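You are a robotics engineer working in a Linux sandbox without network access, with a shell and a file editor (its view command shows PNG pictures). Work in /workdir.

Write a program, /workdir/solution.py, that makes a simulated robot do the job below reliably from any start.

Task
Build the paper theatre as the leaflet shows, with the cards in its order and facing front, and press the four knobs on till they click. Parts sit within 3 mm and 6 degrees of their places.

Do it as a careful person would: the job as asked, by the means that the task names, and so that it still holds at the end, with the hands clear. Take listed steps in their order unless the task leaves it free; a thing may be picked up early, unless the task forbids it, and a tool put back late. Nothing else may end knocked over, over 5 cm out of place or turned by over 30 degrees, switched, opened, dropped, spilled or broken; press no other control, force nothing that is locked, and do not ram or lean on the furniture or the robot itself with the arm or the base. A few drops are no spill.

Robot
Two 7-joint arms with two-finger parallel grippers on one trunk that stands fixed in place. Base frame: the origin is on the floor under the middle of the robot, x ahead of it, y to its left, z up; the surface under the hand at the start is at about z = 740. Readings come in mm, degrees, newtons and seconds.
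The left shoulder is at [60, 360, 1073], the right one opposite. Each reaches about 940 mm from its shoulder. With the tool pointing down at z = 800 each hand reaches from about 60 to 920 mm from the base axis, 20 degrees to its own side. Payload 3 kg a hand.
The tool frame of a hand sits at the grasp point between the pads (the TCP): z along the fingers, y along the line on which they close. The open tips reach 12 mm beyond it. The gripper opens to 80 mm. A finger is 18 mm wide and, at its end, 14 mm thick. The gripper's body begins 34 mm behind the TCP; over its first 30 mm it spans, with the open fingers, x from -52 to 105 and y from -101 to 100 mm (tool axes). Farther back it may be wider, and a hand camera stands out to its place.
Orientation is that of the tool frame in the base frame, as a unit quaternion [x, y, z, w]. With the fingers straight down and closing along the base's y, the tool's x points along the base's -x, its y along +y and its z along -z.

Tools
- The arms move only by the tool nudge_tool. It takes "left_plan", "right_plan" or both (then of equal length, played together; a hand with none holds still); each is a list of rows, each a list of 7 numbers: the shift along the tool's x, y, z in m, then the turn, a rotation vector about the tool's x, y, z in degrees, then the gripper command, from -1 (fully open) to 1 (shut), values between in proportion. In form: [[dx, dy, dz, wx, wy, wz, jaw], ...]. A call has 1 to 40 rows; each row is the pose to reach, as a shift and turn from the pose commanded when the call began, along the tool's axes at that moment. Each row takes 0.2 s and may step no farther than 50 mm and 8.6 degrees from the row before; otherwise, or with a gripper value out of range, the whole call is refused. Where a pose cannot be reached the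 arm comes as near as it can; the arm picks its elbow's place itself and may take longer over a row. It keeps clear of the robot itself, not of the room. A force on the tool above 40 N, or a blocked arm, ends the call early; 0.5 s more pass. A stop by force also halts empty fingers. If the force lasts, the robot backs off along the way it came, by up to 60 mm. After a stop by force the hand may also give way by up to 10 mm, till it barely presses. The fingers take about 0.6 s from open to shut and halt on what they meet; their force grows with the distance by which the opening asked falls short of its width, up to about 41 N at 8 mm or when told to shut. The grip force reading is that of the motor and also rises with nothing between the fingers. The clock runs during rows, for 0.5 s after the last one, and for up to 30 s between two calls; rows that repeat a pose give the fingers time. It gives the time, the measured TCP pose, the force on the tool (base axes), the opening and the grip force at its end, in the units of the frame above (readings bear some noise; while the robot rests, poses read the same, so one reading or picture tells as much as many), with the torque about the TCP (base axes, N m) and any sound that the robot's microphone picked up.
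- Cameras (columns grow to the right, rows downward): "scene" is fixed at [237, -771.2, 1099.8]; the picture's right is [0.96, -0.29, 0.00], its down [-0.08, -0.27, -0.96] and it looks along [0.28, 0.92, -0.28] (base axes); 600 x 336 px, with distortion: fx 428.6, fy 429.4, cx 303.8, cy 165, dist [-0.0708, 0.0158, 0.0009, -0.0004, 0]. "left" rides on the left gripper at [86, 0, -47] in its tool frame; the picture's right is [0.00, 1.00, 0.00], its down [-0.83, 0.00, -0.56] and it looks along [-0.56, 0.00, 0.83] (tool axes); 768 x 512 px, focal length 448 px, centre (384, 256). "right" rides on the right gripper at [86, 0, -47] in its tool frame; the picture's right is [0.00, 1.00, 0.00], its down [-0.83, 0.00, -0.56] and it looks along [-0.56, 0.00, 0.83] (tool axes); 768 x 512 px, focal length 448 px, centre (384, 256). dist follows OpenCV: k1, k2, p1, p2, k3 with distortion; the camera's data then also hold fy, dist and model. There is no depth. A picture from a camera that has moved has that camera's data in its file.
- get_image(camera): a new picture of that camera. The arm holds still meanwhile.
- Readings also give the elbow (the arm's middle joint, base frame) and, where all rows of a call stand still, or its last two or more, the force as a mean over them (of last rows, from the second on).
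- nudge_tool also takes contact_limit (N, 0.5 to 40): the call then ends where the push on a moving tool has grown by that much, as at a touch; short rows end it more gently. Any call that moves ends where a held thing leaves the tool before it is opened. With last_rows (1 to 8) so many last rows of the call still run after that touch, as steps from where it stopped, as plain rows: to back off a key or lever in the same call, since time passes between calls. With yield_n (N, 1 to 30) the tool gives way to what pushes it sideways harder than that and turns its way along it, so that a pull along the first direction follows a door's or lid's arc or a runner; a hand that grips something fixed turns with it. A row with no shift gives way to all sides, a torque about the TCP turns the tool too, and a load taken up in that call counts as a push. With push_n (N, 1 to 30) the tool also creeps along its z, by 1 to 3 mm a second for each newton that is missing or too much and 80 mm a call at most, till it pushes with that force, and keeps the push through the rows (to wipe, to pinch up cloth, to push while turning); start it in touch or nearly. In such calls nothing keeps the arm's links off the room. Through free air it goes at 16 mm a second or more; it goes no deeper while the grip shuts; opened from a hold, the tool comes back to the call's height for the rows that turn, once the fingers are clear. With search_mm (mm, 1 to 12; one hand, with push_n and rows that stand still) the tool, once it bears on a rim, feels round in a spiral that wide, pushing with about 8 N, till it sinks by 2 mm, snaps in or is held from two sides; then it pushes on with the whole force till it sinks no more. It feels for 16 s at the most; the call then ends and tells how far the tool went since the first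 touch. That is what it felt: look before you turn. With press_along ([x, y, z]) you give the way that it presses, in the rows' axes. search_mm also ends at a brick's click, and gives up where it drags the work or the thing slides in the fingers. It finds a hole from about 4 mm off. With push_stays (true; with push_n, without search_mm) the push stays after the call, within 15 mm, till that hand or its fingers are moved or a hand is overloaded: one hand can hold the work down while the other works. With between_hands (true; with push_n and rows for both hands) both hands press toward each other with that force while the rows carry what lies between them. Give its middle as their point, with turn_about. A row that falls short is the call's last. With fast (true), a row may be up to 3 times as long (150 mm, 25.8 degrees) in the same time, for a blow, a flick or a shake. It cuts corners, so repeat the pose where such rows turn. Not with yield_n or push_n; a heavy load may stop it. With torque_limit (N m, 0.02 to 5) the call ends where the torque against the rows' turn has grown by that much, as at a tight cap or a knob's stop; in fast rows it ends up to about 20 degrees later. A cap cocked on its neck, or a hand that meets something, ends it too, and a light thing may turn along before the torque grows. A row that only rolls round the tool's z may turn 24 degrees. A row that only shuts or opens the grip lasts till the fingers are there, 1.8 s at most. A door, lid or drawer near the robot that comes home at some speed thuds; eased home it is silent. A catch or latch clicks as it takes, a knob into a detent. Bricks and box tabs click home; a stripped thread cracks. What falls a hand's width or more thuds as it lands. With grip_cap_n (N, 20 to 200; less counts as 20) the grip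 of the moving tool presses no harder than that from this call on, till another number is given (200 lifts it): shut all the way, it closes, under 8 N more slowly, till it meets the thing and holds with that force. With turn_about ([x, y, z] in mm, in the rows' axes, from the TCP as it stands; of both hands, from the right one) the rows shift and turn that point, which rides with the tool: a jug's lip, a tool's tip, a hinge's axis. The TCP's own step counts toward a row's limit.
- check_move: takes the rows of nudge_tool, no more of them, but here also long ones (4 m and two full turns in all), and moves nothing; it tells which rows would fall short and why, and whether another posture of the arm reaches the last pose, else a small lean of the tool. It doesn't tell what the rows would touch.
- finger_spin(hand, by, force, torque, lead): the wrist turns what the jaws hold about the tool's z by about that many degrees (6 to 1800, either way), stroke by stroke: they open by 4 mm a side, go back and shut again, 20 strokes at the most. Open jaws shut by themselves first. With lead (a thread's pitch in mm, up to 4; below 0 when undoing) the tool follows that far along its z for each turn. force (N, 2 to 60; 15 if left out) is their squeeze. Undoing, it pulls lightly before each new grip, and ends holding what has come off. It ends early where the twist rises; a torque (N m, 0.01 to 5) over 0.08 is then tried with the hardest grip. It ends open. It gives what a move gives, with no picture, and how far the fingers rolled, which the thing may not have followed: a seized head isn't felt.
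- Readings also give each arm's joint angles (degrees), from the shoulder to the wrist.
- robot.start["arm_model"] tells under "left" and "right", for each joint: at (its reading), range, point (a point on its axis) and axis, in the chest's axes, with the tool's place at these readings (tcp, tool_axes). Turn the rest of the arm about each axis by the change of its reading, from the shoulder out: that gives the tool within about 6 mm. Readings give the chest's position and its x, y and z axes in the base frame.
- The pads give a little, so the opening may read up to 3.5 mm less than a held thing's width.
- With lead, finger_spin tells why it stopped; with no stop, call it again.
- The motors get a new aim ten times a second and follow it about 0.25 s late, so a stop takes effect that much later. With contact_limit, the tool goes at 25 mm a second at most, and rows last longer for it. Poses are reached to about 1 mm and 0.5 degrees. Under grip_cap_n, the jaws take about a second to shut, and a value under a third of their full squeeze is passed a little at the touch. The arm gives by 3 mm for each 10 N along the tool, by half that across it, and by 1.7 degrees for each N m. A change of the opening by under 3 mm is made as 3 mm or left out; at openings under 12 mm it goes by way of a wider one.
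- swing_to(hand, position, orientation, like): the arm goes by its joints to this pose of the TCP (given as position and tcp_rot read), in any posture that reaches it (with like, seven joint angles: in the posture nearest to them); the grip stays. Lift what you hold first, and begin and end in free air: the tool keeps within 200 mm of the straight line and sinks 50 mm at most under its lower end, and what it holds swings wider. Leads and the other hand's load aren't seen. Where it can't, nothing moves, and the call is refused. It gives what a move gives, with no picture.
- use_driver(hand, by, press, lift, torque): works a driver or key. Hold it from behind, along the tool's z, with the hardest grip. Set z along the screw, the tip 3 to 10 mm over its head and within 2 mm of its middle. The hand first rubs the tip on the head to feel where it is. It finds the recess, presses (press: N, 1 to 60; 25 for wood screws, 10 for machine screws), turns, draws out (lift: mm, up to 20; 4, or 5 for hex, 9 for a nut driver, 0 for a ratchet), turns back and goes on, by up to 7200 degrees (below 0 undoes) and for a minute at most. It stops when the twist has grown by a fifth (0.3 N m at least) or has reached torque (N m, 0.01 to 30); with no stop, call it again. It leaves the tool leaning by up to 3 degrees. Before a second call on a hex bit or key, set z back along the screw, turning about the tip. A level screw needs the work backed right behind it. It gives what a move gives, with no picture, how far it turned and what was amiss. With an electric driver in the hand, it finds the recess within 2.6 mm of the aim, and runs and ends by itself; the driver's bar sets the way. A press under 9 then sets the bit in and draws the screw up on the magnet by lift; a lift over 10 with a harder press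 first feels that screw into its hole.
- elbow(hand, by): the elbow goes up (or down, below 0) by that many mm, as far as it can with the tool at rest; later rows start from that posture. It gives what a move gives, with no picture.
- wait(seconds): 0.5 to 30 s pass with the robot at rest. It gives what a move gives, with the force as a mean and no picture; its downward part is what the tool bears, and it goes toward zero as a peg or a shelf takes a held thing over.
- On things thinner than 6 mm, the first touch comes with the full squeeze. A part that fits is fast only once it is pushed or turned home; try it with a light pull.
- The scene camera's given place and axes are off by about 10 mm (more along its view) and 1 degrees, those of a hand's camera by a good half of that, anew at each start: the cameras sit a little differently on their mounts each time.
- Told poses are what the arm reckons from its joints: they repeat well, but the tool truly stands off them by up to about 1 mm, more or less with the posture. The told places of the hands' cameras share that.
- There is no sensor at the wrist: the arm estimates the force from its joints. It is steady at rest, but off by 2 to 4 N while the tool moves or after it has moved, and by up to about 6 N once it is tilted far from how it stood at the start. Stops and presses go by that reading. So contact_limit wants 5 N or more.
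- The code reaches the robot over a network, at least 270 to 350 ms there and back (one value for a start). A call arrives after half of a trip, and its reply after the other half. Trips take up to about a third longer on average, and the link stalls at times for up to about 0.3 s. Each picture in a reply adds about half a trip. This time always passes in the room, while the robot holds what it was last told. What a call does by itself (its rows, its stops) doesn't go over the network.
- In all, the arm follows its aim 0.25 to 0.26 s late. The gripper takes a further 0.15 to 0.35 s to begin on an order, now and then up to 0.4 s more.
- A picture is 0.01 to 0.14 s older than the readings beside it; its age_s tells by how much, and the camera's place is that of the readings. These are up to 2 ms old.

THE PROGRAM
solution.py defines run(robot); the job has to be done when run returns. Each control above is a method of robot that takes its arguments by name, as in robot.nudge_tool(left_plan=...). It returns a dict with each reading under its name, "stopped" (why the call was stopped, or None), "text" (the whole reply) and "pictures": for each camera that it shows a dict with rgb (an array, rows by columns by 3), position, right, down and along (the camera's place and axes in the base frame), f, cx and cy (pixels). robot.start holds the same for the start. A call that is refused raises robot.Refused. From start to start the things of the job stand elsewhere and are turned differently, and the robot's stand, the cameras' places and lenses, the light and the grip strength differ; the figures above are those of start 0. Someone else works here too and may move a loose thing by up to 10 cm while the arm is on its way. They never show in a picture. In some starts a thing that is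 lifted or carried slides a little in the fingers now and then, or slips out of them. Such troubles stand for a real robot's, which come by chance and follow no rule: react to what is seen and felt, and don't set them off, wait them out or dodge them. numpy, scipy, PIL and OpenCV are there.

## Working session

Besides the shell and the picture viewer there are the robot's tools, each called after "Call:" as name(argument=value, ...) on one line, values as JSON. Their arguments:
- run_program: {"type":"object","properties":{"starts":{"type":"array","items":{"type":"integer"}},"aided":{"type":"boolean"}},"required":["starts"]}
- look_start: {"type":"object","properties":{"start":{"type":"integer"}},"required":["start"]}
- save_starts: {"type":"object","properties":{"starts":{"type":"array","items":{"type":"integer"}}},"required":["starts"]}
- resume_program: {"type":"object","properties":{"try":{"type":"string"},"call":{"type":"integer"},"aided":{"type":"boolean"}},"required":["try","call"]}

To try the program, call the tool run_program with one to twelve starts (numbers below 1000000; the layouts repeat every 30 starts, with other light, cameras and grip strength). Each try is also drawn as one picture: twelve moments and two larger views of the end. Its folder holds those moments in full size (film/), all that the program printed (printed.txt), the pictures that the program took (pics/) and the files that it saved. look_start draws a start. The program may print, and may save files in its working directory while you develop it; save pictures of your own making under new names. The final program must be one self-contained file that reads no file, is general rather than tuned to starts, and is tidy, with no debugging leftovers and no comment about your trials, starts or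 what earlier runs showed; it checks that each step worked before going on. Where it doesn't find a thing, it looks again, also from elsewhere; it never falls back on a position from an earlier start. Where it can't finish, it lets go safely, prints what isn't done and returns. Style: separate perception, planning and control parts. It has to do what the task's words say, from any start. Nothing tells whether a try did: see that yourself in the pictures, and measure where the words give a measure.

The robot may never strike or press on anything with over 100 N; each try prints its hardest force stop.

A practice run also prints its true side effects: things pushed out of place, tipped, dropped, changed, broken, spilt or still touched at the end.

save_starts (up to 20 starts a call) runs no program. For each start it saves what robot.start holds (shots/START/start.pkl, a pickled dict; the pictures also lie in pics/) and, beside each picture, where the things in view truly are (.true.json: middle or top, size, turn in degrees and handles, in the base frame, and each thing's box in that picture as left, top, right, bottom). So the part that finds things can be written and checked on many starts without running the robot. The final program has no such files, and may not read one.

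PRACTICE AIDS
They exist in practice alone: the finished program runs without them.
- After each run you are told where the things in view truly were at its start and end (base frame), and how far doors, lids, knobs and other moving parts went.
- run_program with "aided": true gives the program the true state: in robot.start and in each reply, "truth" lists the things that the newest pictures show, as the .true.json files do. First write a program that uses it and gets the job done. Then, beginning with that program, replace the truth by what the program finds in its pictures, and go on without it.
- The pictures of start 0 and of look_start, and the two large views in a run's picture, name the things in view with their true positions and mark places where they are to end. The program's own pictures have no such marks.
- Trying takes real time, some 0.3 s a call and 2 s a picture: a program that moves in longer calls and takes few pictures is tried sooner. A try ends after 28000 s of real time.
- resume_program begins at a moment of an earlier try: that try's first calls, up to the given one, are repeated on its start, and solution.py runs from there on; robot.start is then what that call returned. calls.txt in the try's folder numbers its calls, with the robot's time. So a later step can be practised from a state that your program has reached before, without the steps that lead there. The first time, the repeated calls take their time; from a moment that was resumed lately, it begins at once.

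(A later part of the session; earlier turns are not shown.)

```bash
cd /workdir; cat src/60_control.py src/65_site.py src/68_fitting.py src/90_dev.py
```

```text
# ======================================================================================================================
# Control
# ======================================================================================================================

OPEN = 80.0


class Trouble(Exception):
    """A step did not work."""


class Lost(Trouble):
    """The place of a part is no longer known."""

    def __init__(self, part, reason):
        super().__init__(f"the {part.name} {reason}")
        self.part = part


class Arm:
    """One arm with its gripper and its camera."""

    def __init__(self, robot, side):
        self.robot, self.side = robot, side
        self.reach = Reach(side, robot.start)
        self.eye = Eye()
        self.reply = robot.start
        self.bias = np.zeros(3)     # from the reading of the tool's place to where the camera's place puts it
        self.aim = self.pose
        self.opening = self.width
        self.hand = Thing("hand", Shape(), self.pose)
        self.pads = Thing("pads", Shape(), parent=self.hand)
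        self.load = None
        self.clicks = 0
        self.rest = hand_pose(380, self.reach.sign * 560, 1060)

    @property
    def pose(self):
        turn = Rotation.from_quat(self.reply[self.side + "_tcp_rot"]).as_rotvec(degrees=True)
        return pose(self.reply[self.side + "_position"] + self.bias, turn)

    @property
    def width(self):
        return self.reply[self.side + "_width"]

    @property
    def force(self):
        return np.array(self.reply[self.side + "_contact_force"])

    @property
    def holding(self):
        return self.load is not None and self.width > max(0.7, HANDLING[self.load.kind].width - 3)

    def look(self):
        picture = self.robot.get_image(camera=self.side)["pictures"][self.side]
        view = View(picture, self.eye, self.width)
        self.bias = self.bias + (view.hand[:3, 3] - self.pose[:3, 3]) / 2
        self.aim = between(self.aim, view.hand, 0.6)
        self.hand.local = view.hand
        return view

    def bringing(self, place):
        """The pose of the hand that has its load at this place."""
        return place @ inverse(self.pads.local @ self.load.local)

    def _send(self, poses, **options):
        jaw = float(np.clip(1 - 2 * self.opening / OPEN, -1, 1))
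        rows = []
        for hand in poses:
            step = offset(self.aim, hand)
            if rows and length(step[3:] - rows[-1][3:6]) > 90:
                step[3:] -= 360 * unit(step[3:])
            rows.append([*(step[:3] / 1000).tolist(), *step[3:].tolist(), jaw])
        try:
            self.reply = self.robot.nudge_tool(**{self.side + "_plan": rows}, **options)
        except self.robot.Refused as refusal:
            raise Trouble(f"a move was refused: {refusal}") from refusal
        stop = self.reply["stopped"]
        self.hand.local = self.pose
        self.aim = poses[-1] if not stop else self._nearest_on([self.aim] + poses) if "row's line" in stop else self.pose
        self.clicks += any(sound in str(self.reply.get("heard")) for sound in ("snap", "click"))
        log("   !!", stop, self.reply.get("heard"), self.width, level=3 * (not self.reply.get("heard") and (not stop or "row's line" in stop)))  # DEV
        if self.load is not None and not self.holding:
            part, self.load = self.load, None
            raise Lost(part, "slipped out of the fingers")
        return stop

    def play(self, poses, **options):
        """Goes through the poses, one row each. Returns why the arm was stopped, or None."""
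        for first in range(0, len(poses), 40):
            stop = self._send(poses[first:first + 40], **options)
            if not stop and length(offset(self.aim, self.pose)) > 3 and length(self.force) < 8:
                log("   LAG", offset(self.aim, self.pose))  # DEV
                stop = self._send([self.aim] * 6)       # near its full stretch the arm lags behind
            if stop:
                return stop
            if length(offset(self.aim, self.pose)) > 15:
                self.aim = self.pose
                return "the arm fell short"
        return None

    def _nearest_on(self, poses):
        """The pose on the way through these poses that is nearest to the hand."""
        way = [between(start, end, share) for start, end in zip(poses, poses[1:]) for share in np.linspace(0, 1, 26)]
        reached = self.pose[:3, 3]
        return min(way, key=lambda hand: length(hand[:3, 3] - reached))

    def move(self, *targets, step=40.0, turn_step=7.0, **options):
        """Goes straight from target to target. Returns why the arm was stopped, or None."""
        poses = []
        for start, end in zip((self.aim,) + targets, targets):
            poses += poses[-1:] * (step > 10) + self.reach.path(start, end, step, turn_step)
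        return self.play(poses, **options)

    def glide(self, *targets, **options):
        """A move through free air. Its end tells how the commanded pose really lies."""
        stop = self.move(*targets, **options)
        if stop:
            raise Trouble(f"the {self.side} arm did not get there: {stop}")
        if length(offset(self.aim, self.pose)) > 2:
            self.aim = self.pose

    def creep(self, *targets, limit=10.0):
        """A slow move that ends at a touch. Returns why the arm was stopped, or None."""
        return self.move(*targets, step=5.0, turn_step=2.0, contact_limit=limit)

    def above(self, hand, height):
        """The pose, raised as far as it takes to bring the hand and its load above the height."""
        points = [corner for box in hand_boxes(self.opening) for corner in itertools.product(*box)]
        if self.load is not None:
            points += list(apply(self.pads.local @ self.load.local, self.load.shape.corners))
        return raised(hand, max(0.0, height - apply(hand, points)[:, 2].min()))

    def travel(self, target, height):
        """Goes up to the height, across, and down to the target."""
        stops = [self.above(end, height) for end in (self.aim, target) if self.above(end, height)[2, 3] > end[2, 3] + 2]
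        pace = {} if self.load is None else {"step": 30.0, "turn_step": 6.0}
        self.glide(*stops, target, **pace)

    def grip(self, opening):
        self.opening = opening
        self.play([self.aim])

    def withdraw(self, opening, height):
        """Opens the fingers and takes them straight up, to above the height."""
        self.grip(opening)
        self.glide(self.above(raised(self.aim, 70), height), step=20)



# Hand poses from which the left camera overlooks the table: x, y, z, yaw and pitch. The right one mirrors them.
OVERLOOKS = [(560, 30, 1130, 0, 15), (670, 220, 1120, 0, 15), (500, 220, 1130, 0, 20)]
MORE_OVERLOOKS = [(700, 60, 1100, -20, 15), (640, 380, 1120, 0, 20), (430, 330, 1110, 0, 25), (430, 60, 1110, -20, 25)]


class Site:
    """The two arms at the table. Moves them about, and keeps the scene up to date with what their cameras show."""

    def __init__(self, robot):
        self.arms = {side: Arm(robot, side) for side in ("left", "right")}
        self.reaches = {side: arm.reach for side, arm in self.arms.items()}
        self.scene = Scene()

    def park(self, but=None):
        for arm in self.arms.values():
            if arm is not but and length(offset(arm.aim, arm.rest)) > 20:
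                arm.travel(arm.rest, self.scene.headroom())

    def go(self, arm, target):
        """Takes an arm to a pose, once the other one is out of the way."""
        self.park(but=arm)
        arm.travel(target, self.scene.headroom())

    def look_from(self, arm, hand):
        self.go(arm, arm.above(hand, self.scene.headroom()))
        return arm.look()

    def overlook(self, arm, spots):
        sign = arm.reach.sign
        return [self.look_from(arm, hand_pose(x, sign * y, z, sign * yaw, pitch)) for x, y, z, yaw, pitch in spots]

    def survey(self):
        """Calibrates the cameras, and finds and names all things of the kit."""
        scene, views = self.scene, []
        for arm in self.arms.values():
            views += self.calibrate(arm)
        for arm in (None, *reversed(self.arms.values())):
            fresh = self.overlook(arm, OVERLOOKS + MORE_OVERLOOKS) if arm and scene.missing() else views
            for kind in scene.missing():
                scene.discover(kind, fresh)
        if scene.missing():
            raise Trouble("not found: " + ", ".join(scene.missing()))
        scene.stake_out(views)
        for name in ("card rack", "figure stand"):
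            if not self.inspect(scene[name], self.arms.values(), scene.name_parts):
                raise Trouble(f"cannot tell the parts on the {name} apart")

    def calibrate(self, arm):
        """Calibrates an arm's camera by looking at the stage from several sides. Returns the views."""
        scene, views, sightings = self.scene, [], []
        for spots, turn in ((OVERLOOKS, 0), (MORE_OVERLOOKS, -20), (OVERLOOKS, 15)):
            views = self.overlook(arm, spots)
            sightings += [(view.told, scene.sight_stage(view)) for view in views]
            for yaw, pitch in ((-5, -10), (55, -5), (105, 0), (150, 15)) if "stage" not in scene.missing() else ():
                hand = looking_at(scene["stage"].pose[:3, 3] + (0, 0, 35), 320, -arm.reach.sign * (yaw + turn), pitch)
                if arm.reach.strain(hand) < 0.7:
                    views.append(self.look_from(arm, hand))
                    sightings.append((views[-1].told, scene.sight_stage(views[-1])))
            place = arm.eye.calibrate([sighting for sighting in sightings if sighting[1] is not None])
            if place is not None:
                scene["stage"].local = place
                return views
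        raise Trouble(f"the {arm.side} camera does not show the stage well enough")

    def inspect(self, base, arms, check=None):
        """Looks at a thing from one side after another. Tells whether a view shows it and passes the check."""
        distance = 260 if check and base.kind == "figure stand" else 400
        for sides in (FACING, FACING if check and base.kind != "stage" else ASKANCE):
            options = [(arm, hand) for arm in arms for hand in viewpoints(self.scene, arm.reach, base, distance, sides)]
            for arm, hand in sorted(options, key=lambda option: length(offset(option[0].aim, option[1])))[:3]:
                view = self.look_from(arm, hand)
                if self.scene.follow(view, base) and (check is None or check(view, base)):
                    return True
        return False

    def watch(self, arm, base):
        """Looks at a thing on the table. Returns the view, or None where something was not at its known place."""
        view = arm.look()
        steady = True
        for thing in [base] + self.scene.strays(view, base):
            before = thing.pose
            found = self.scene.follow(view, thing)
            if not found and not self.inspect(thing, [arm]):
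                raise Trouble(f"cannot make out the {thing.name}")
            steady = steady and found and length(offset(before, thing.pose)) < 8
            log("   MOVED", thing.name, found, offset(before, thing.pose), level=3 * steady)  # DEV
        return view if steady else None


class Fitting:
    """Brings the part in a hand home: to its seat on the stage, or back to the one on its stand."""

    NUDGES = ((0, 0), (0, 0), (0, 0.8), (0, -0.8), (0.8, 0), (-0.8, 0))     # where to aim in one try after another
    HOPS = ((1.2, 0), (-1.2, 0), (0, 1), (0, -1), (2.4, 0), (-2.4, 0))       # along the hand's axes

    def __init__(self, site, arm, base, seat):
        self.site, self.scene, self.arm, self.base, self.seat = site, site.scene, arm, base, seat
        self.part, self.way = arm.load, HANDLING[arm.load.kind]
        self.nudge = np.eye(4)
        self.seen_elsewhere = False     # the part does not stand out here, but it did against another background
        self.enter = {"card": self.slide_in, "roof": self.put_over, "knob": self.press_on}.get(self.part.kind, self.slot_in)
        if base.kind != "stage":
            self.way = self.way._replace(entry=max(0, base.shape.bounds[1][2] - seat[2, 3]), release=0)
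            self.enter = self.put_over if self.part.kind == "knob" else self.slot_in

    @property
    def place(self):
        return self.base.pose @ self.seat @ self.nudge

    @property
    def height(self):
        return offset(self.place, self.part.pose)[2]

    def run(self):
        """Ends with the part in its seat, still between the fingers."""
        for x, y in self.NUDGES:
            self.nudge, self.seen_elsewhere = pose((x, y, 0)), False
            self.line_up()
            if self.enter():
                self.arm.load, self.part.parent = None, self.base
                self.part.local = self.part.seat = self.seat
                return
            log("   FAILED", self.part.name, self.arm.look() and "")  # DEV
            if self.height > self.way.entry + 3:
                self.hang_lower()
            self.arm.glide(raised(self.arm.aim, max(5, self.way.entry + 10 - self.height)), step=8)
        raise Trouble(f"the {self.part.name} does not go in")

    def look(self):
        """Finds the seat and the part anew. Returns the view, or None where either was not where it was thought."""
        view = self.site.watch(self.arm, self.base)
        if view is None:
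            return None
        before = self.arm.pads.local
        if not self.scene.find_in_hand(view, self.arm.pads) and not self.seen_elsewhere:
            self.seen_elsewhere = self.scene.find_in_hand(self.site.look_from(self.arm, self.arm.rest), self.arm.pads)
            if not self.seen_elsewhere:
                raise Trouble(f"cannot make out the {self.part.name} in the fingers")
            return None
        log("   at", offset(self.place, self.part.pose))  # DEV
        return view if length(offset(before, self.arm.pads.local)) < 5 else None

    def line_up(self):
        """Ends with the part closely above the way into its seat."""
        arm, entry = self.arm, self.way.entry
        aside = pose((0, -4 * (self.part.kind == "wall"), 0))       # a wall passes the posts on its way down
        for _ in range(6):
            hand = arm.bringing(raised(self.place, self.way.release))
            if arm.reach.strain(hand) > 1.15 or crowding(hand, self.way.opening, self.scene.obstacles(self.part)) > 1.6:
                raise Trouble(f"the hand cannot get to the place of the {self.part.name} with this grasp")
            hand = arm.bringing(raised(self.place @ aside, entry + 40))
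            loose = self.enter == self.slide_in and all(part.kind != "card" for part in self.scene.parts_of(self.base))
            self.site.go(arm, arm.above(stepping_back(self.scene, arm.reach, hand) if loose else hand, self.scene.headroom()))
            view = self.look()
            if view:
                if loose:
                    self.scene.gauge_walls(view)
                arm.glide(arm.bringing(raised(self.place @ aside, entry + 35)), step=10)
                if arm.creep(arm.bringing(raised(self.place @ aside, entry + 22)), arm.bringing(raised(self.place, entry + 9))):
                    self.hang_lower()
                elif self.look():
                    return
        raise Trouble(f"the {self.base.name} does not stay in its place")

    def hang_lower(self):
        """The part touched too soon. Unless a new look shows why, it has slid down in the fingers."""
        log("   EARLY touch", self.height)  # DEV
        if self.look() and self.height > self.way.entry + 3:
            pads = self.arm.pads
            pads.local = pads.seat = inverse(self.arm.hand.pose) @ raised(pads.pose, self.way.entry - self.height)

    def lower(self, *ways, limit=7):
        """Lowers the part through poses relative to its place, till it is there or touches. Returns its height."""
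        self.arm.creep(*[self.arm.bringing(self.place @ way) for way in ways], limit=limit)
        log("   lowered", offset(self.place, self.part.pose), self.arm.force, bool(self.arm.reply["stopped"]), _extra(self.arm.reply))  # DEV
        return self.height

    def ground(self, view):
        """The part touches a rim of known height. That settles its distance from the camera, which pictures tell poorly."""
        corners = apply(self.part.pose, self.part.shape.corners)
        lowest = corners[corners[:, 2] < corners[:, 2].min() + 0.5]
        ray = unit(min(lowest - view.pose[:3, 3], key=length))
        shift = ray * np.clip((self.place[2, 3] + self.way.entry - lowest[:, 2].min()) / ray[2], -2.5, 2.5)
        self.arm.pads.local = inverse(view.hand) @ pose(shift) @ self.arm.pads.pose
        log("   grounded", shift)  # DEV

    def slot_in(self):
        """A flat part goes into a slot. If it lands on the rim, it is lined up anew and rubbed across the slot."""
        slant, swing = (0.0, 0.9) if self.part.kind == "figure" else (1.2, 1.2)
        slant = pose(turn=(0, slant * np.sign(self.place[:3, 0] @ self.arm.aim[:3, 0]), 0))
        self.lower(raised(slant, self.way.entry + 3.5), slant)
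        for x in (0, 0, 1.2, -1.2):
            view = 3.5 <= self.height <= self.way.entry + 3 and self.look()
            if not view:
                break
            self.ground(view)
            rim = [pose((x, 0, self.height + 0.7)) @ slant]
            rim += [pose((x, 0, self.height + 98.3), (angle, 0, 0)) @ raised(slant, -100) for angle in (0, -swing, swing, 0)]
            self.arm.move(*[self.arm.bringing(self.place @ way) for way in rim], step=1.5, turn_step=0.25)
            log("   rubbed", offset(self.place, self.part.pose), self.arm.force, bool(self.arm.reply["stopped"]))  # DEV
            self.lower(pose((x, 0, 0)) @ slant)
        return self.height < 3.5

    def slide_in(self):
        """A card goes down its grooves. Where the walls lean together, it enters corner first and spreads them."""
        left, right = sorted(apply(wall.local, (0, -4, 112))[0] for wall in self.scene.walls())
        ways = [((left + right) / 2, 3, 0)]
        if right - left < 128:
            ways = [(right - 64.3, 6, 2.5), (right - 64.3, -0.3, 2.5), (left + 64.6, -0.3, 2.5), (left + 64.3, -3, 0)]
        ways = [pose((x, 0, self.way.entry + z), (0, tilt, 0)) for x, z, tilt in ways + [(0, -8, 0)]]
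        return self.lower(*ways, pose((0, 0, self.way.release)), limit=9) < self.way.release + 3

    def put_over(self):
        """A part with holes goes over the posts. If it lands on them, it hops about till it finds the way."""
        rim = self.way.entry
        self.lower(pose((0, 0, rim + 3)), pose(), limit=8)
        axes = self.place[:3, :3].T @ self.arm.aim[:3, :2]
        for hop in self.HOPS:
            if not max(3, rim - 3.5) < self.height < rim + 3:
                break
            self.arm.move(raised(self.arm.aim, 2.5), step=2)
            self.nudge = pose(axes @ hop * (1, 1, 0))
            self.lower(*[pose((0, 0, self.height))] * 2, pose(), limit=8)
        return self.height < 3

    def press_on(self):
        """A knob goes over its post and is pressed till it clicks."""
        clicks = self.arm.clicks
        self.put_over()
        for limit in (24, 34):
            if self.height < self.way.entry - 3.5 and (self.arm.clicks == clicks or limit == 24):
                self.lower(pose((0, 0, -0.42 * limit)), limit=limit)
        return self.arm.clicks > clicks




# ---- development only: records the robot's replies
import pickle as _pickle, time as _time
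class _Rec:
    def __init__(s, robot):
        s._r = robot; s.start = robot.start; s.Refused = robot.Refused; s._f = open('rec.pkl', 'wb'); s._n = 0
        s._dump('start', {}, robot.start)
    def _dump(s, name, kw, r):
        r = dict(r); r['pictures'] = {k: {**p, 'rgb': cv2.imencode('.png', np.asarray(p['rgb'], np.uint8))[1]} for k, p in r.get('pictures', {}).items()}
        _pickle.dump((name, kw, r), s._f); s._f.flush()
    def __getattr__(s, name):
        def call(**kw):
            r = getattr(s._r, name)(**kw); s._n += 1; s._dump(name, kw, r); _LOG['n'] = s._n
            return r
        return call
_LOG = {'n': 0}
def log(*a, level=0):
    if level <= 1: print(f"[{_LOG['n']}]", *a, flush=True, file=_LOG.setdefault('f', None) or _LOG.__setitem__('f', open('log.txt', 'w')) or _LOG['f'])
def _extra(r):
    return {k: v for k, v in r.items() if not k.startswith(('left', 'right', 'chest', 'stopped', 'text', 'time', 'truth', 'pictures'))}
def _snapshot(b):
    T = b.scene.things
    st = {'things': [(t.kind, t.name, T.index(t.parent) if t.parent in T else None, t.local, t.seat) for t in T],
          'arms': {k: (a.bias, a.eye.correction, a.aim, a.opening) for k, a in b.site.arms.items()}, 'field': b.scene.field, 'leaflet': b.scene.leaflet.local}
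    _pickle.dump(st, open(f"state_{_LOG['n']}.pkl", 'wb'))
def _restore(b, st):
    proto = {t.kind: t for k in Scene.BASES for t in stocked(k)}
    T = b.scene.things = [Thing(k, figure_shape(FIGURE_PROFILES[n]) if k == 'figure' else proto[k].shape, l, None, n) for k, n, p, l, s in st['things']]
    for t, (k, n, p, l, s) in zip(T, st['things']): t.parent = None if p is None else T[p]; t.seat = s
    b.scene.field, b.scene.leaflet = st['field'], Thing('leaflet', leaflet_shape(), st['leaflet'])
    for k, a in b.site.arms.items(): a.bias, a.eye.correction, a.aim, a.opening = st['arms'][k]; a.bias = np.zeros(3) if isinstance(a.bias, list) else a.bias
_look = Arm.look
def _look2(arm):
    view = _look(arm); S = _LOG.get('site')
    if S is not None and S.scene.leaflet is not None:
        T = S.scene.things
        st = {'things': [(t.kind, t.name, T.index(t.parent) if t.parent in T else None if t.parent is None else -1, t.local, t.seat) for t in T],
              'eye': arm.eye.correction, 'pads': (arm.pads.local, arm.pads.seat), 'width': arm.width, 'side': arm.side, 'n': _LOG['n']}
        with open(_LOG.get('looks', 'looks.pkl'), 'ab') as f: _pickle.dump(st, f)
    return view
Arm.look = _look2
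_site_init = Site.__init__
def _site_init2(s, robot): _site_init(s, robot); _LOG['site'] = s
Site.__init__ = _site_init2
def _aftermath(b):
    for a in b.site.arms.values():
        if length(offset(a.aim, a.rest)) > 20:
            a.opening = OPEN; a.look(); b.site.overlook(a, OVERLOOKS[:1])
_run = run
def run(robot):
    np.set_printoptions(precision=2, suppress=True, linewidth=200)
    t = _time.time()
    _run(_Rec(robot))
    print('real', round(_time.time() - t), 'cpu', round(_time.process_time()))
```

```bash
cd /workdir; cat src/50_planning.py src/55_planner.py src/56_room.py src/57_regrasp.py
```

```text
# ======================================================================================================================
# Planning
# ======================================================================================================================

DOWN = np.diag([-1.0, 1.0, -1.0, 1.0])      # fingers down, the camera on the robot's side


def hand_pose(x, y, z, yaw=0.0, pitch=0.0):
    """The hand with its fingers down. With a pitch above zero, its camera looks more steeply down."""
    return upright(x, y, z, yaw) @ pose(turn=(0, pitch, 0)) @ DOWN


def looking_at(point, distance, yaw, pitch=0.0):
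    """The pose of a hand whose camera has the point in the middle of the picture's free part."""
    return hand_pose(*point, yaw, pitch) @ pose(-Eye.MOUNT[:3, 3] - distance * unit((-0.47, 0, 0.88)))


class Reach:
    """What one arm can reach, from the robot's own model of it."""

    def __init__(self, side, start):
        model = start["arm_model"][side]
        points = np.array(model["point"])
        axis = np.array(model["tool_axes"][2])
        to_tool = np.array(model["tcp"]) - points[5]
        self.shoulder = np.array(start["chest position"]) + points[0]
        self.full_length = length(points[3] - points[1]) + length(points[5] - points[3])
        self.tool_length = to_tool @ axis
        self.wrist_offset = length(to_tool - self.tool_length * axis)
        self.sign = 1 if side == "left" else -1
        self.roll_middle = np.mean(model["range"][6])
        self.roll_range = np.ptp(model["range"][6]) / 2

    def spare_length(self, hands):
        """How much farther the arm could stretch at these poses."""
        ray = ((self.shoulder - hands[..., None, :3, 3]) @ hands[..., :3, :3])[..., 0, :]
        return self.full_length - np.hypot(ray[..., 2] + self.tool_length, length(ray[..., :2]) - self.wrist_offset)

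    def wrist(self, hand):
        """About where the forearm ends."""
        aside = unit(apply(inverse(hand), self.shoulder)[:2])
        return apply(hand, (*self.wrist_offset * aside, -self.tool_length))

    def turns(self, hands):
        """The hand's yaw, counted the way the wrist can turn, and the wrist's roll from the middle of its range."""
        yaw = np.degrees(np.arctan2(-hands[..., 1, 0] - hands[..., 0, 1], hands[..., 1, 1] - hands[..., 0, 0]))
        bearing = np.degrees(np.arctan2(hands[..., 1, 3] - self.shoulder[1], hands[..., 0, 3] - self.shoulder[0]))
        roll = wrap(self.sign * (yaw - bearing) - self.roll_middle)
        return bearing + self.sign * (roll + self.roll_middle), roll

    def strain(self, hands):
        """Zero for a comfortable pose, and 1 or more for one that is out of reach."""
        spare_roll = self.roll_range - abs(self.turns(hands)[1])
        return np.maximum((45 - self.spare_length(hands)) / 41, (60 - spare_roll) / 42).clip(0) ** 2

    def split(self, hand):
        """The hand's yaw, and its lean as a rotation vector."""
        yaw = self.turns(hand)[0]
        return yaw, offset(np.eye(4), hand @ DOWN @ upright(0, 0, 0, -yaw))[3:]

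    def path(self, start, end, step, turn_step):
        """Poses on the straight way from start to end, with the wrist turning the way round that it can."""
        (yaw0, lean0), (yaw1, lean1) = self.split(start), self.split(end)
        shift = end[:3, 3] - start[:3, 3]
        count = int(max(length(shift) / step, np.hypot(yaw1 - yaw0, length(lean1 - lean0)) / turn_step)) + 1
        shares = np.arange(1, count + 1) / count
        if length(shift) / count > 15 or abs(yaw1 - yaw0) / count > 4:
            shares = np.append(shares - 0.5 / count, 1)
        return [pose(start[:3, 3] + share * shift, lean0 + share * (lean1 - lean0))
                @ upright(0, 0, 0, yaw0 + share * (yaw1 - yaw0)) @ DOWN for share in shares]


# How each kind of thing is handled: its width in the fingers, their opening around it, the grasp point in the thing,
# the shifts and tilts within its plane that a grasp may have, and how far above its seat it enters and is let go.
Handling = collections.namedtuple("Handling", "width opening point shifts tilts entry release")
HANDLING = {"figure": Handling(4.0, 22, (0, 0, 26), (0,), (0, -9, 9, -16, 16), TAB, 0),
            "wall": Handling(13.0, 32, (0, -2.5, 100), (0, -20, 20), (0, -8, 8, -16, 16), FOOT, 0),
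            "card": Handling(2.0, 18, (0, 0, 100), (0, -25, 25), (0, -8, 8, -16, 16), WALL_TOP - FLOOR, 15),
            "roof": Handling(14.0, 36, (0, 0, 25), (0,), (0, -8, 8, -16, 16), POST_TOP - WALL_TOP, 0),
            "knob": Handling(16.5, 32, (0, 0, 15), (0,), (0,), POST_TOP - ROOF_TOP, 0),
            "post": Handling(5.0, 24, (0, 0, 0), (0,), (0,), 0, 0)}
IMPOSSIBLE = 10.0                   # the cost of each hand pose that is out of reach or has no room
FACING = ((90, -3), (60, -3), (120, -3))
ASKANCE = ((10, 15), (50, 15), (130, 15), (170, 15))
Transfer = collections.namedtuple("Transfer", "cost side part grasp seat")


def building_steps():
    """The steps of the leaflet. Each lists its parts: a name and the poses on the stage that are right for it."""
    steps = [[(name, [upright(x, y, FLOOR - TAB, yaw) for yaw in (0, 180)]) for name, (x, y) in zip(FIGURE_COLOURS, SLOTS)],
             [("wall", [upright(side * WALL_X, BOX_MIDDLE, FLOOR - FOOT, -90 * side)]) for side in SIGNS]]
    steps += [[(name, [upright(0, BOX_MIDDLE + y, FLOOR)])] for name, y in zip(CARD_COLOURS, GROOVES)]
    steps += [[("roof", [upright(0, BOX_MIDDLE, WALL_TOP, yaw) for yaw in (0, 180)])]]
    return steps + [[("knob", [upright(x, y, ROOF_TOP, yaw) for yaw in range(0, 360, 30)]) for x, y in POSTS]]


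def open_steps(scene):
    """What is left to do of the leaflet's steps."""
    taken = [part.seat[:3, 3] for part in scene.parts_of(scene["stage"])]
    steps = [[(name, seats) for name, seats in step if all(length(seats[0][:3, 3] - place) > 1 for place in taken)]
             for step in building_steps()]
    return [step for step in steps if step]


@functools.cache
def grasps(kind):
    """The ways to hold a thing: their costs, and the tool's poses in the thing's frame."""
    way = HANDLING[kind]
    choices = list(itertools.product(way.shifts, way.tilts, range(0, 360, 90 if kind in ("knob", "post") else 180)))
    return (np.array([(shift / 50) ** 2 + (tilt / 30) ** 2 for shift, tilt, _ in choices]),
            np.array([pose(np.add(way.point, (shift, 0, 0)), (0, tilt, 0)) @ upright(0, 0, 0, yaw) @ DOWN
                      for shift, tilt, yaw in choices]))


def reach_cost(reach, hands):
    """How hard it is for an arm to come down to these poses."""
    strain = np.maximum(reach.strain(hands), reach.strain(raised(hands, 140)))
    return strain + IMPOSSIBLE * (strain >= 1) + 0.1 * (reach.turns(hands)[1] / 150) ** 2


def crowding(hand, opening, points):
    """How near the hand comes to the points on its way down to a pose: from 1 on it is too near."""
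    boxes = hand_boxes(opening)
    boxes[:, 2, 0] = -260
    local = apply(inverse(hand), points)
    local = local[(length(local[:, :2]) < 125) & (local[:, 2] < 18), None]
    gaps = length(np.maximum(0, np.maximum(boxes[..., 0] - local, local - boxes[..., 1]))).min(axis=0, initial=99)
    body_gap, finger_gap = gaps[:-6].min(), gaps[-6:].min()
    return max(0.0, (16 - body_gap) / 11, (3 - finger_gap) / 2) ** 2


def room_cost(hand, opening, points):
    cost = crowding(hand, opening, points)
    return cost + IMPOSSIBLE * (cost >= 1)


def viewpoints(scene, reach, base, distance, sides):
    """The hand poses from which an arm's camera can look at a thing from the given sides (its yaw and the pitch)."""
    hands = [looking_at(base.pose[:3, 3] + (0, 0, 45), distance, yaw_of(base.pose) + sign * yaw, pitch)
             for yaw, pitch in sides for sign in SIGNS]
    leaflet = scene.obstacles(*scene.things)
    return [hand for hand in hands if reach.strain(hand) < 0.4 and hand[0, 3] > 300 and not crowding(hand, 80, leaflet)]


def circling(scene, reach, point, distance):
    """Up to four hand poses from which an arm's camera sees a point from different sides."""
    leaflet, hands = scene.obstacles(*scene.things), []
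    for yaw in range(0, 360, 20):
        for pitch in (0, 18, -15):
            hand = looking_at(point, distance, yaw, pitch)
            if (reach.strain(hand) < 0.4 and hand[0, 3] > 300 and not crowding(hand, 80, leaflet)
                    and not hidden_from((hand @ Eye.MOUNT)[:3, 3], [point + (0, 0, 20)], scene.things)[0]):
                hands.append(hand)
                break
    hands.sort(key=lambda hand: reach.turns(hand)[1])
    return [hands[index] for index in sorted(set(np.linspace(0, len(hands) - 1, 4 * bool(hands)).round().astype(int)))]


def stepping_back(scene, reach, hand):
    """A pose near this one from which the camera also sees what is now straight below it."""
    leaflet = scene.obstacles(*scene.things)
    hands = [pose(shift * unit(hand[:3, 0] * (1, 1, 0))) @ hand @ pose(turn=(0, pitch, 0)) for shift, pitch in ((80, 0), (40, 10), (0, 20))]
    return min(hands, key=lambda other: max(reach.strain(other), 0.3) + crowding(other, 0, leaflet))


def transfers(scene, reaches, name, seats):
    """For each loose part of that name and each arm: the costs, by reach alone, of all seats and grasps."""
    stage = scene["stage"]
    for part in scene.things:
        if part.name == name and part.parent is not stage:
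            costs, hands = grasps(part.kind)
            at_seats = stage.pose @ np.array(seats)[:, None] @ hands
            for side, reach in reaches.items():
                yield part, side, costs + reach_cost(reach, part.pose @ hands) + reach_cost(reach, at_seats)


def plan_transfer(scene, reaches, step):
    """The easiest way to bring one of a step's parts to its seat."""
    options = [Transfer(cost, side, part, grasps(part.kind)[1][grasp], seats[seat]) for name, seats in step
               for part, side, costs in transfers(scene, reaches, name, seats)
               for (seat, grasp), cost in np.ndenumerate(costs)]
    obstacles = functools.cache(scene.obstacles)
    best = options[0]._replace(cost=np.inf)
    for option in sorted(options, key=lambda option: option.cost):
        cost, _, part, grasp, seat = option
        way = HANDLING[part.kind]
        for hand in (grasp, part.pose @ grasp, raised(scene["stage"].pose @ seat @ grasp, way.release)):
            if cost < best.cost:
                cost += room_cost(hand, way.opening, part.shape.cloud if hand is grasp else obstacles(part))
        if cost < best.cost:
            best = option._replace(cost=cost)
    return best


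Slide = collections.namedtuple("Slide", "cost side part grasp way")
FRICTION_RADIUS = 105.0             # of the stage on the table: it tells how the stage turns when a post is pulled


def stance(part, grasp):
    """How a part that is held by this grasp can be put on a level floor: as nearly upright as the hand allows."""
    hand = apply(grasp, hand_corners(HANDLING[part.kind].opening))
    for tilt in sorted(range(-180, 180, 3), key=abs):
        place = pose(turn=tilt * grasp[:3, 1])
        place = raised(place, -apply(place, part.shape.corners)[:, 2].min())
        heights = apply(place, hand)[..., 2]
        if heights[:-6].min() > 7 and heights[-6:].min() > -1:
            return place
    return pose()


def free_spot(scene, reach, part, grasp):
    """The pose on the table in which a part that is held by this grasp is best set down."""
    standing, obstacles = stance(part, grasp), scene.obstacles(part)
    margin = part.shape.bounds[1][2] + 30           # should it topple, it stays on the table
    xs, ys = (np.arange(low + margin, high - margin, 20) for low, high in zip(*scene.field))
    spots = np.array([upright(x, y, TABLE, yaw) for x in xs for y in ys for yaw in range(0, 360, 45)])
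    costs = reach_cost(reach, spots @ standing @ grasp) + 40 / KDTree(obstacles[:, :2]).query(spots[:, :2, 3])[0].clip(1, 70)
    best, lowest = spots[costs.argmin()], np.inf
    for cost, spot in zip(np.sort(costs), spots[np.argsort(costs)]):
        if cost < lowest and scene.has_room(part, spot):
            cost += access_cost(scene, reach, spot @ standing @ grasp, HANDLING[part.kind].opening, obstacles)
            best, lowest = min((best, lowest), (spot, cost), key=operator.itemgetter(1))
    return best @ standing


def slides(scene, base):
    """Ways along which a thing can be slid over the table: its poses, and what it may be held by for that."""
    shares = np.linspace(0, 1, 6)
    pulls = [distance * upright(0, 0, 0, bearing)[:3, 0] for distance in (22, 43, 70, 100) for bearing in range(0, 360, 30)]
    kinds = ("wall", "roof") if base.kind == "stage" else ("wall", "card", "figure")
    handles = [part for part in scene.parts_of(base) if part.kind in kinds]
    for pull, turn in itertools.product([np.zeros(3)] + pulls, (0, -14, 14, -26, 26)) if handles else []:
        yield [pose(share * pull) @ base.pose @ upright(0, 0, 0, share * turn) for share in shares], handles
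    for (x, y), pull in itertools.product(POSTS, pulls) if base.kind == "stage" else []:
        way = [base.pose]
        for share in np.diff(shares):
            post = apply(way[-1], (x, y, 0))
            lever = post - way[-1][:3, 3]
            turn = np.degrees(np.cross(lever, share * pull)[2] / (lever @ lever + FRICTION_RADIUS ** 2))
            way.append(pose(post + share * pull, (0, 0, turn)) @ pose(-post) @ way[-1])
        yield way, [Thing("post", post_tip_shape(depth), upright(x, y, POST_TOP - depth), base) for depth in (18, 3)]


def slide_cost(scene, base, way):
    """What speaks against sliding a thing along a way: things in the way, and ending far from where it stood."""
    if not all(scene.has_room(base, place) for place in way[2:]):
        return np.inf
    moved, away = (length(offset(start, way[-1]).reshape(2, 3)) / (45, 27) for start in (way[0], base.seat))
    return 0.6 + 0.15 * moved.sum() + (away.max() > 1) * (0.5 if base.kind == "stage" else 5)


def outlook(scene, reaches, steps):
    """How hard these steps will be, by reach alone."""
    costs = [min(costs.min() for _, _, costs in transfers(scene, reaches, *job)) for step in steps for job in step]
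    return 0.25 * np.minimum(costs, 3 + np.array(costs) / 20).sum()


def best_handle(scene, reaches, way, handles):
    """The easiest way to hold a thing while it slides along a way."""
    best = Slide(IMPOSSIBLE, None, None, None, way)
    for part, (side, reach) in itertools.product(handles, reaches.items()):
        costs, hands = grasps(part.kind)
        opening, base = HANDLING[part.kind].opening, part.parent
        for cost, grasp in zip(costs + reach_cost(reach, np.array(way)[:, None] @ part.local @ hands).max(axis=0), hands):
            if cost < best.cost:
                cost += room_cost(part.pose @ grasp, opening, scene.obstacles(part))
                cost += room_cost(way[-1] @ part.local @ grasp, opening, scene.obstacles(base, *scene.parts_of(base)))
            if cost < best.cost - 0.05:
                best = Slide(cost, side, part, grasp, way)
    return best


def plan_slide(scene, reaches, steps, transfer):
    """A slide of the stage or of a stand that makes an awkward transfer easier, or None."""
    options = []
    for base in filter(None, (scene["stage"], transfer.part.parent)):
        for way, handles in list(slides(scene, base)):
            cost = slide_cost(scene, base, way)
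            if cost < np.inf:
                with scene.supposing(base, way[-1]):
                    cost += outlook(scene, reaches, steps)
                    least = min(costs.min() for job in steps[0] for _, _, costs in transfers(scene, reaches, *job))
                options.append((cost + least, cost, base, way, handles))
    best, lowest = None, transfer.cost + outlook(scene, reaches, steps)
    for bound, cost, base, way, handles in sorted(options, key=lambda option: option[0]):
        if bound >= lowest:
            break
        with scene.supposing(base, way[-1]):
            cost += plan_transfer(scene, reaches, steps[0]).cost
        slide = best_handle(scene, reaches, way, handles if cost < lowest else [])
        if slide.part is not None and cost + slide.cost / 2 < lowest:
            best, lowest = slide, cost + slide.cost / 2
    return best


# A way to take a loose part: the tool's pose in it while the fingers close, its pose once the part has turned into line
# with them, and the opening.
Grip = collections.namedtuple("Grip", "cost approach grasp opening")
Goal = collections.namedtuple("Goal", "cost base seat")
Handover = collections.namedtuple("Handover", "cost grasp place")
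OTHER = {"left": "right", "right": "left"}
FEEL = 2.0                          # a loose part is taken this much deeper than planned, unless the fingers touch
by_cost = operator.attrgetter("cost")


def face_grips(part):
    """A flat part is taken by its faces, from any side. A hand that comes askew scoops it up with the lower finger."""
    way, shape = HANDLING[part.kind], part.shape
    for bearing, shift in itertools.product(range(0, 360, 15), (0, -0.36, 0.36, -0.72, 0.72)):
        line = pose(shape.middle, (0, bearing, 0)) @ pose((shift * shape.bounds[1][0], 0, 0))
        points = apply(inverse(line), shape.cloud)
        rim = points[abs(points[:, 0]) < 7, 2].max()
        for flip, depth in itertools.product((0, 180), (22, 10, 5)):
            edge = line @ upright(0, 0, rim, flip) @ DOWN
            grasp, cost = edge @ pose((0, 0, depth - TIP)), shift ** 2 / 2 + 5 / depth + abs(np.sin(np.radians(2 * bearing))) / 2
            yield Grip(cost, grasp, grasp, way.opening)
            yield Grip(cost + 0.5, grasp, grasp, way.width + 9)
            for skew, side in itertools.product((15, 30, 42, 50, 58), SIGNS):
                least = (way.width + (depth + FEEL) * np.sin(np.radians(skew))) / np.cos(np.radians(skew)) + 10
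                for opening in [opening for opening in (24, 36, 50, 64, 78) if opening > least]:
                    scoop = pose((0, -side * way.width / 2, 0), (side * skew, 0, 0)) @ pose((0, side * (opening / 2 - 3), depth - TIP))
                    yield Grip(cost + (skew / 35) ** 2 + opening / 100, edge @ scoop, grasp, opening)


def pinch_grips(part):
    """A figure is pinched by its side edges, and a knob across its middle."""
    if part.kind == "figure":
        frames, spots, openings = [upright(0, 0, 11, yaw) for yaw in (90, 270)], [(0, 6), (0, 9), (0, 11.5)], (46, 40)
    else:
        frames = [upright(0, 0, 10, yaw) for yaw in range(0, 360, 15)]
        spots, openings = [(0, 7), (-4.5, 7), (4.5, 7)], (32, 24)
    for frame, turn, (x, z), opening in itertools.product(frames, range(0, 360, 10), spots, openings):
        grasp = frame @ pose(turn=(0, turn, 0)) @ DOWN @ pose((-x, 0, -z))
        yield Grip((x / 5) ** 2 + (z / 12) ** 2 + 0.5 * (opening < openings[0]), grasp, grasp, opening)


def loose_grips(part):
    if part.kind == "roof":
        return [Grip(cost, grasp, grasp, HANDLING["roof"].opening) for cost, grasp in zip(*grasps("roof"))]
    return [*(face_grips(part) if part.kind in FLAT else ()), *(pinch_grips(part) if part.kind in SMALL else ())]


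def floor_cost(scene, hand, opening):
    """What speaks against a low pose of the hand. Beside the kit, unknown things may lie on the table."""
    points = apply(hand, hand_corners(opening))
    gaps = points[..., 2] - scene.floor(points.reshape(-1, 3)).reshape(-1, 8)
    body = points[:-6].reshape(-1, 3)
    astray = ~scene.on_field(body, 10) & (body[:, 2] < TABLE + 35) & (body[:, 0] > scene.field[0][0])
    return IMPOSSIBLE * (gaps[:-6].min() < 6 or gaps[-6:].min() < 0.5) + 1.5 * astray.any()


def access_cost(scene, reach, hand, opening, obstacles):
    """What speaks against coming to a pose along the fingers, after coming down from above."""
    cost = floor_cost(scene, hand, opening)
    wrist = reach.wrist(hand)
    cost += IMPOSSIBLE * (min(wrist[2] - TABLE, length(obstacles - wrist).min()) < 85)
    for stop in [hand] + [raised(backed_off(hand), height) for height in (25, 50, 80)]:
        if cost < IMPOSSIBLE:
            cost += room_cost(stop, opening, obstacles)
    return cost


def backed_off(hand, distance=35):
    return hand @ pose((0, 0, -distance))


def free_seats(scene, part):
    """The empty seats for a part: on its stand, and on the stage if it is the part's turn."""
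    seats = [(scene["stage"], seat) for name, seats in open_steps(scene)[0] if name == part.name for seat in seats]
    for place in STANDS[part.home.kind].places if part.home else ():
        if all(length(other.seat[:3, 3] - place[:3]) > 1 for other in scene.parts_of(part.home)):
            turns = range(0, 360, {"knob": 30, "wall": 360}.get(part.kind, 180))
            seats += [(part.home, upright(*place) @ upright(0, 0, 0, turn)) for turn in turns]
    return seats


def plan_goal(scene, reach, part, grasp, seats):
    """The best of the seats for a part that is held by this grasp. The camera has to see below the part for that."""
    best, way = Goal(IMPOSSIBLE, None, None), HANDLING[part.kind]
    pitch = np.degrees(np.arctan2(grasp[2, 0], -grasp[2, 2]))
    by_faces = abs(grasp[1, 1]) > 0.9
    if abs(pitch) < 5 if part.kind == "knob" else by_faces and -32 < pitch < 47:
        obstacles = scene.obstacles(part)
        for base, seat in seats:
            hand = raised(base.pose @ seat @ grasp, way.release * (base.kind == "stage"))
            cost = reach_cost(reach, hand) + ((pitch / 25) ** 2 if base.kind == "stage" else 1 + (pitch / 45) ** 2)
            if cost < best.cost:
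                cost += floor_cost(scene, hand, way.opening) + room_cost(hand, way.opening, obstacles)
                best = min(best, Goal(cost, base, seat), key=by_cost)
    return best


def meeting_places(scene, left, right):
    """Poses of a part above the table at which both hands may hold it with these grasps, each from its own side."""
    across = unit(right[:3, 2] - left[:3, 2])
    turn = Rotation.align_vectors([(0, 1, 0), (0, 0, -1)], [across, left[:3, 2] + right[:3, 2] - 0.01 * left[:3, 0]])[0]
    centred = block_diag(turn.as_matrix(), 1) @ pose(-(left[:3, 3] + right[:3, 3]) / 2)
    return np.array([upright(500, 0, scene.headroom() + 130, yaw) @ pose(turn=(0, swing, 0)) @ centred
                     for yaw in (0, -20, 20) for swing in range(0, 360, 30)])


def plan_handover(scene, reaches, part, side, held, seats):
    """The best way for the other hand to take over a part, so that it can bring it to one of the seats."""
    best, opening = Handover(IMPOSSIBLE, None, None), HANDLING[part.kind].opening + 6
    held_opening = np.ptp(np.array(part.shape.corners) @ held[:3, 1])
    for (cost, grasp), back in itertools.product(zip(*grasps(part.kind)), (0, 8, 14) if part.kind == "figure" else (0,)):
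        grasp, cost = backed_off(grasp, back), cost + 2 + back / 20
        for first, second in itertools.permutations([(grasp, opening), (held, held_opening)]):
            if cost < best.cost:
                cost += room_cost(*first, apply(second[0], hand_cloud(round(second[1]))))
        if cost < best.cost:
            hands = {side: held, OTHER[side]: grasp}
            places = meeting_places(scene, **hands)
            costs = sum(reach_cost(reaches[name], places @ hand) + (1 + (places @ hand)[:, 2, 2]) / 2 for name, hand in hands.items())
            cost += costs.min() + plan_goal(scene, reaches[OTHER[side]], part, grasp, seats).cost
            best = min(best, Handover(cost, grasp, places[costs.argmin()]), key=by_cost)
    return best


def plan_pickup(scene, reaches, part):
    """The arm and the grip with which a loose part is best picked up, with a view to what follows. May be None."""
    def sequel(side, grasp):
        cost = plan_goal(scene, reaches[side], part, grasp, seats).cost
        if part.kind in FLAT:
            return cost if cost < 2.5 else min(cost, plan_handover(scene, reaches, part, side, grasp, seats).cost)
        tilt = length(offset(pose(), stance(part, backed_off(grasp, -FEEL / 2)))[3:])
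        return min(cost, 1.5 + min((tilt / 22) ** 2, 3.5 + tilt / 60))

    seats, obstacles, grips = free_seats(scene, part), scene.obstacles(part), loose_grips(part)
    hands = part.pose @ np.array([grip.approach for grip in grips])
    costs = np.array([grip.cost for grip in grips]) + 2 * (1 + hands[:, 2, 2]) + IMPOSSIBLE * (hands[:, 2, 2] > -0.45)
    options = [(cost, side, index) for side, reach in reaches.items() for index, cost in enumerate(costs + reach_cost(reach, hands))]
    best, lowest, sequels = None, 2 * IMPOSSIBLE, {}
    for cost, side, index in sorted(option for option in options if option[0] < IMPOSSIBLE):
        grip = grips[index]
        key = side, grip.grasp.tobytes()
        if cost + sequels.get(key, 0) < lowest and sequels.get(key, 0) < IMPOSSIBLE:
            cost += access_cost(scene, reaches[side], hands[index], grip.opening, obstacles)
            if cost < IMPOSSIBLE and crowding(grip.approach, grip.opening, part.shape.cloud) < 1:
                if key not in sequels:
                    sequels[key] = sequel(side, grip.grasp)
                if sequels[key] < IMPOSSIBLE and cost + sequels[key] < lowest:
                    best, lowest = (side, grip), cost + sequels[key]
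    log("   pickup", round(lowest, 2), best and (best[0], offset(DOWN, best[1].grasp), offset(best[1].grasp, best[1].approach)[3].round(), best[1].opening))  # DEV
    return best
```

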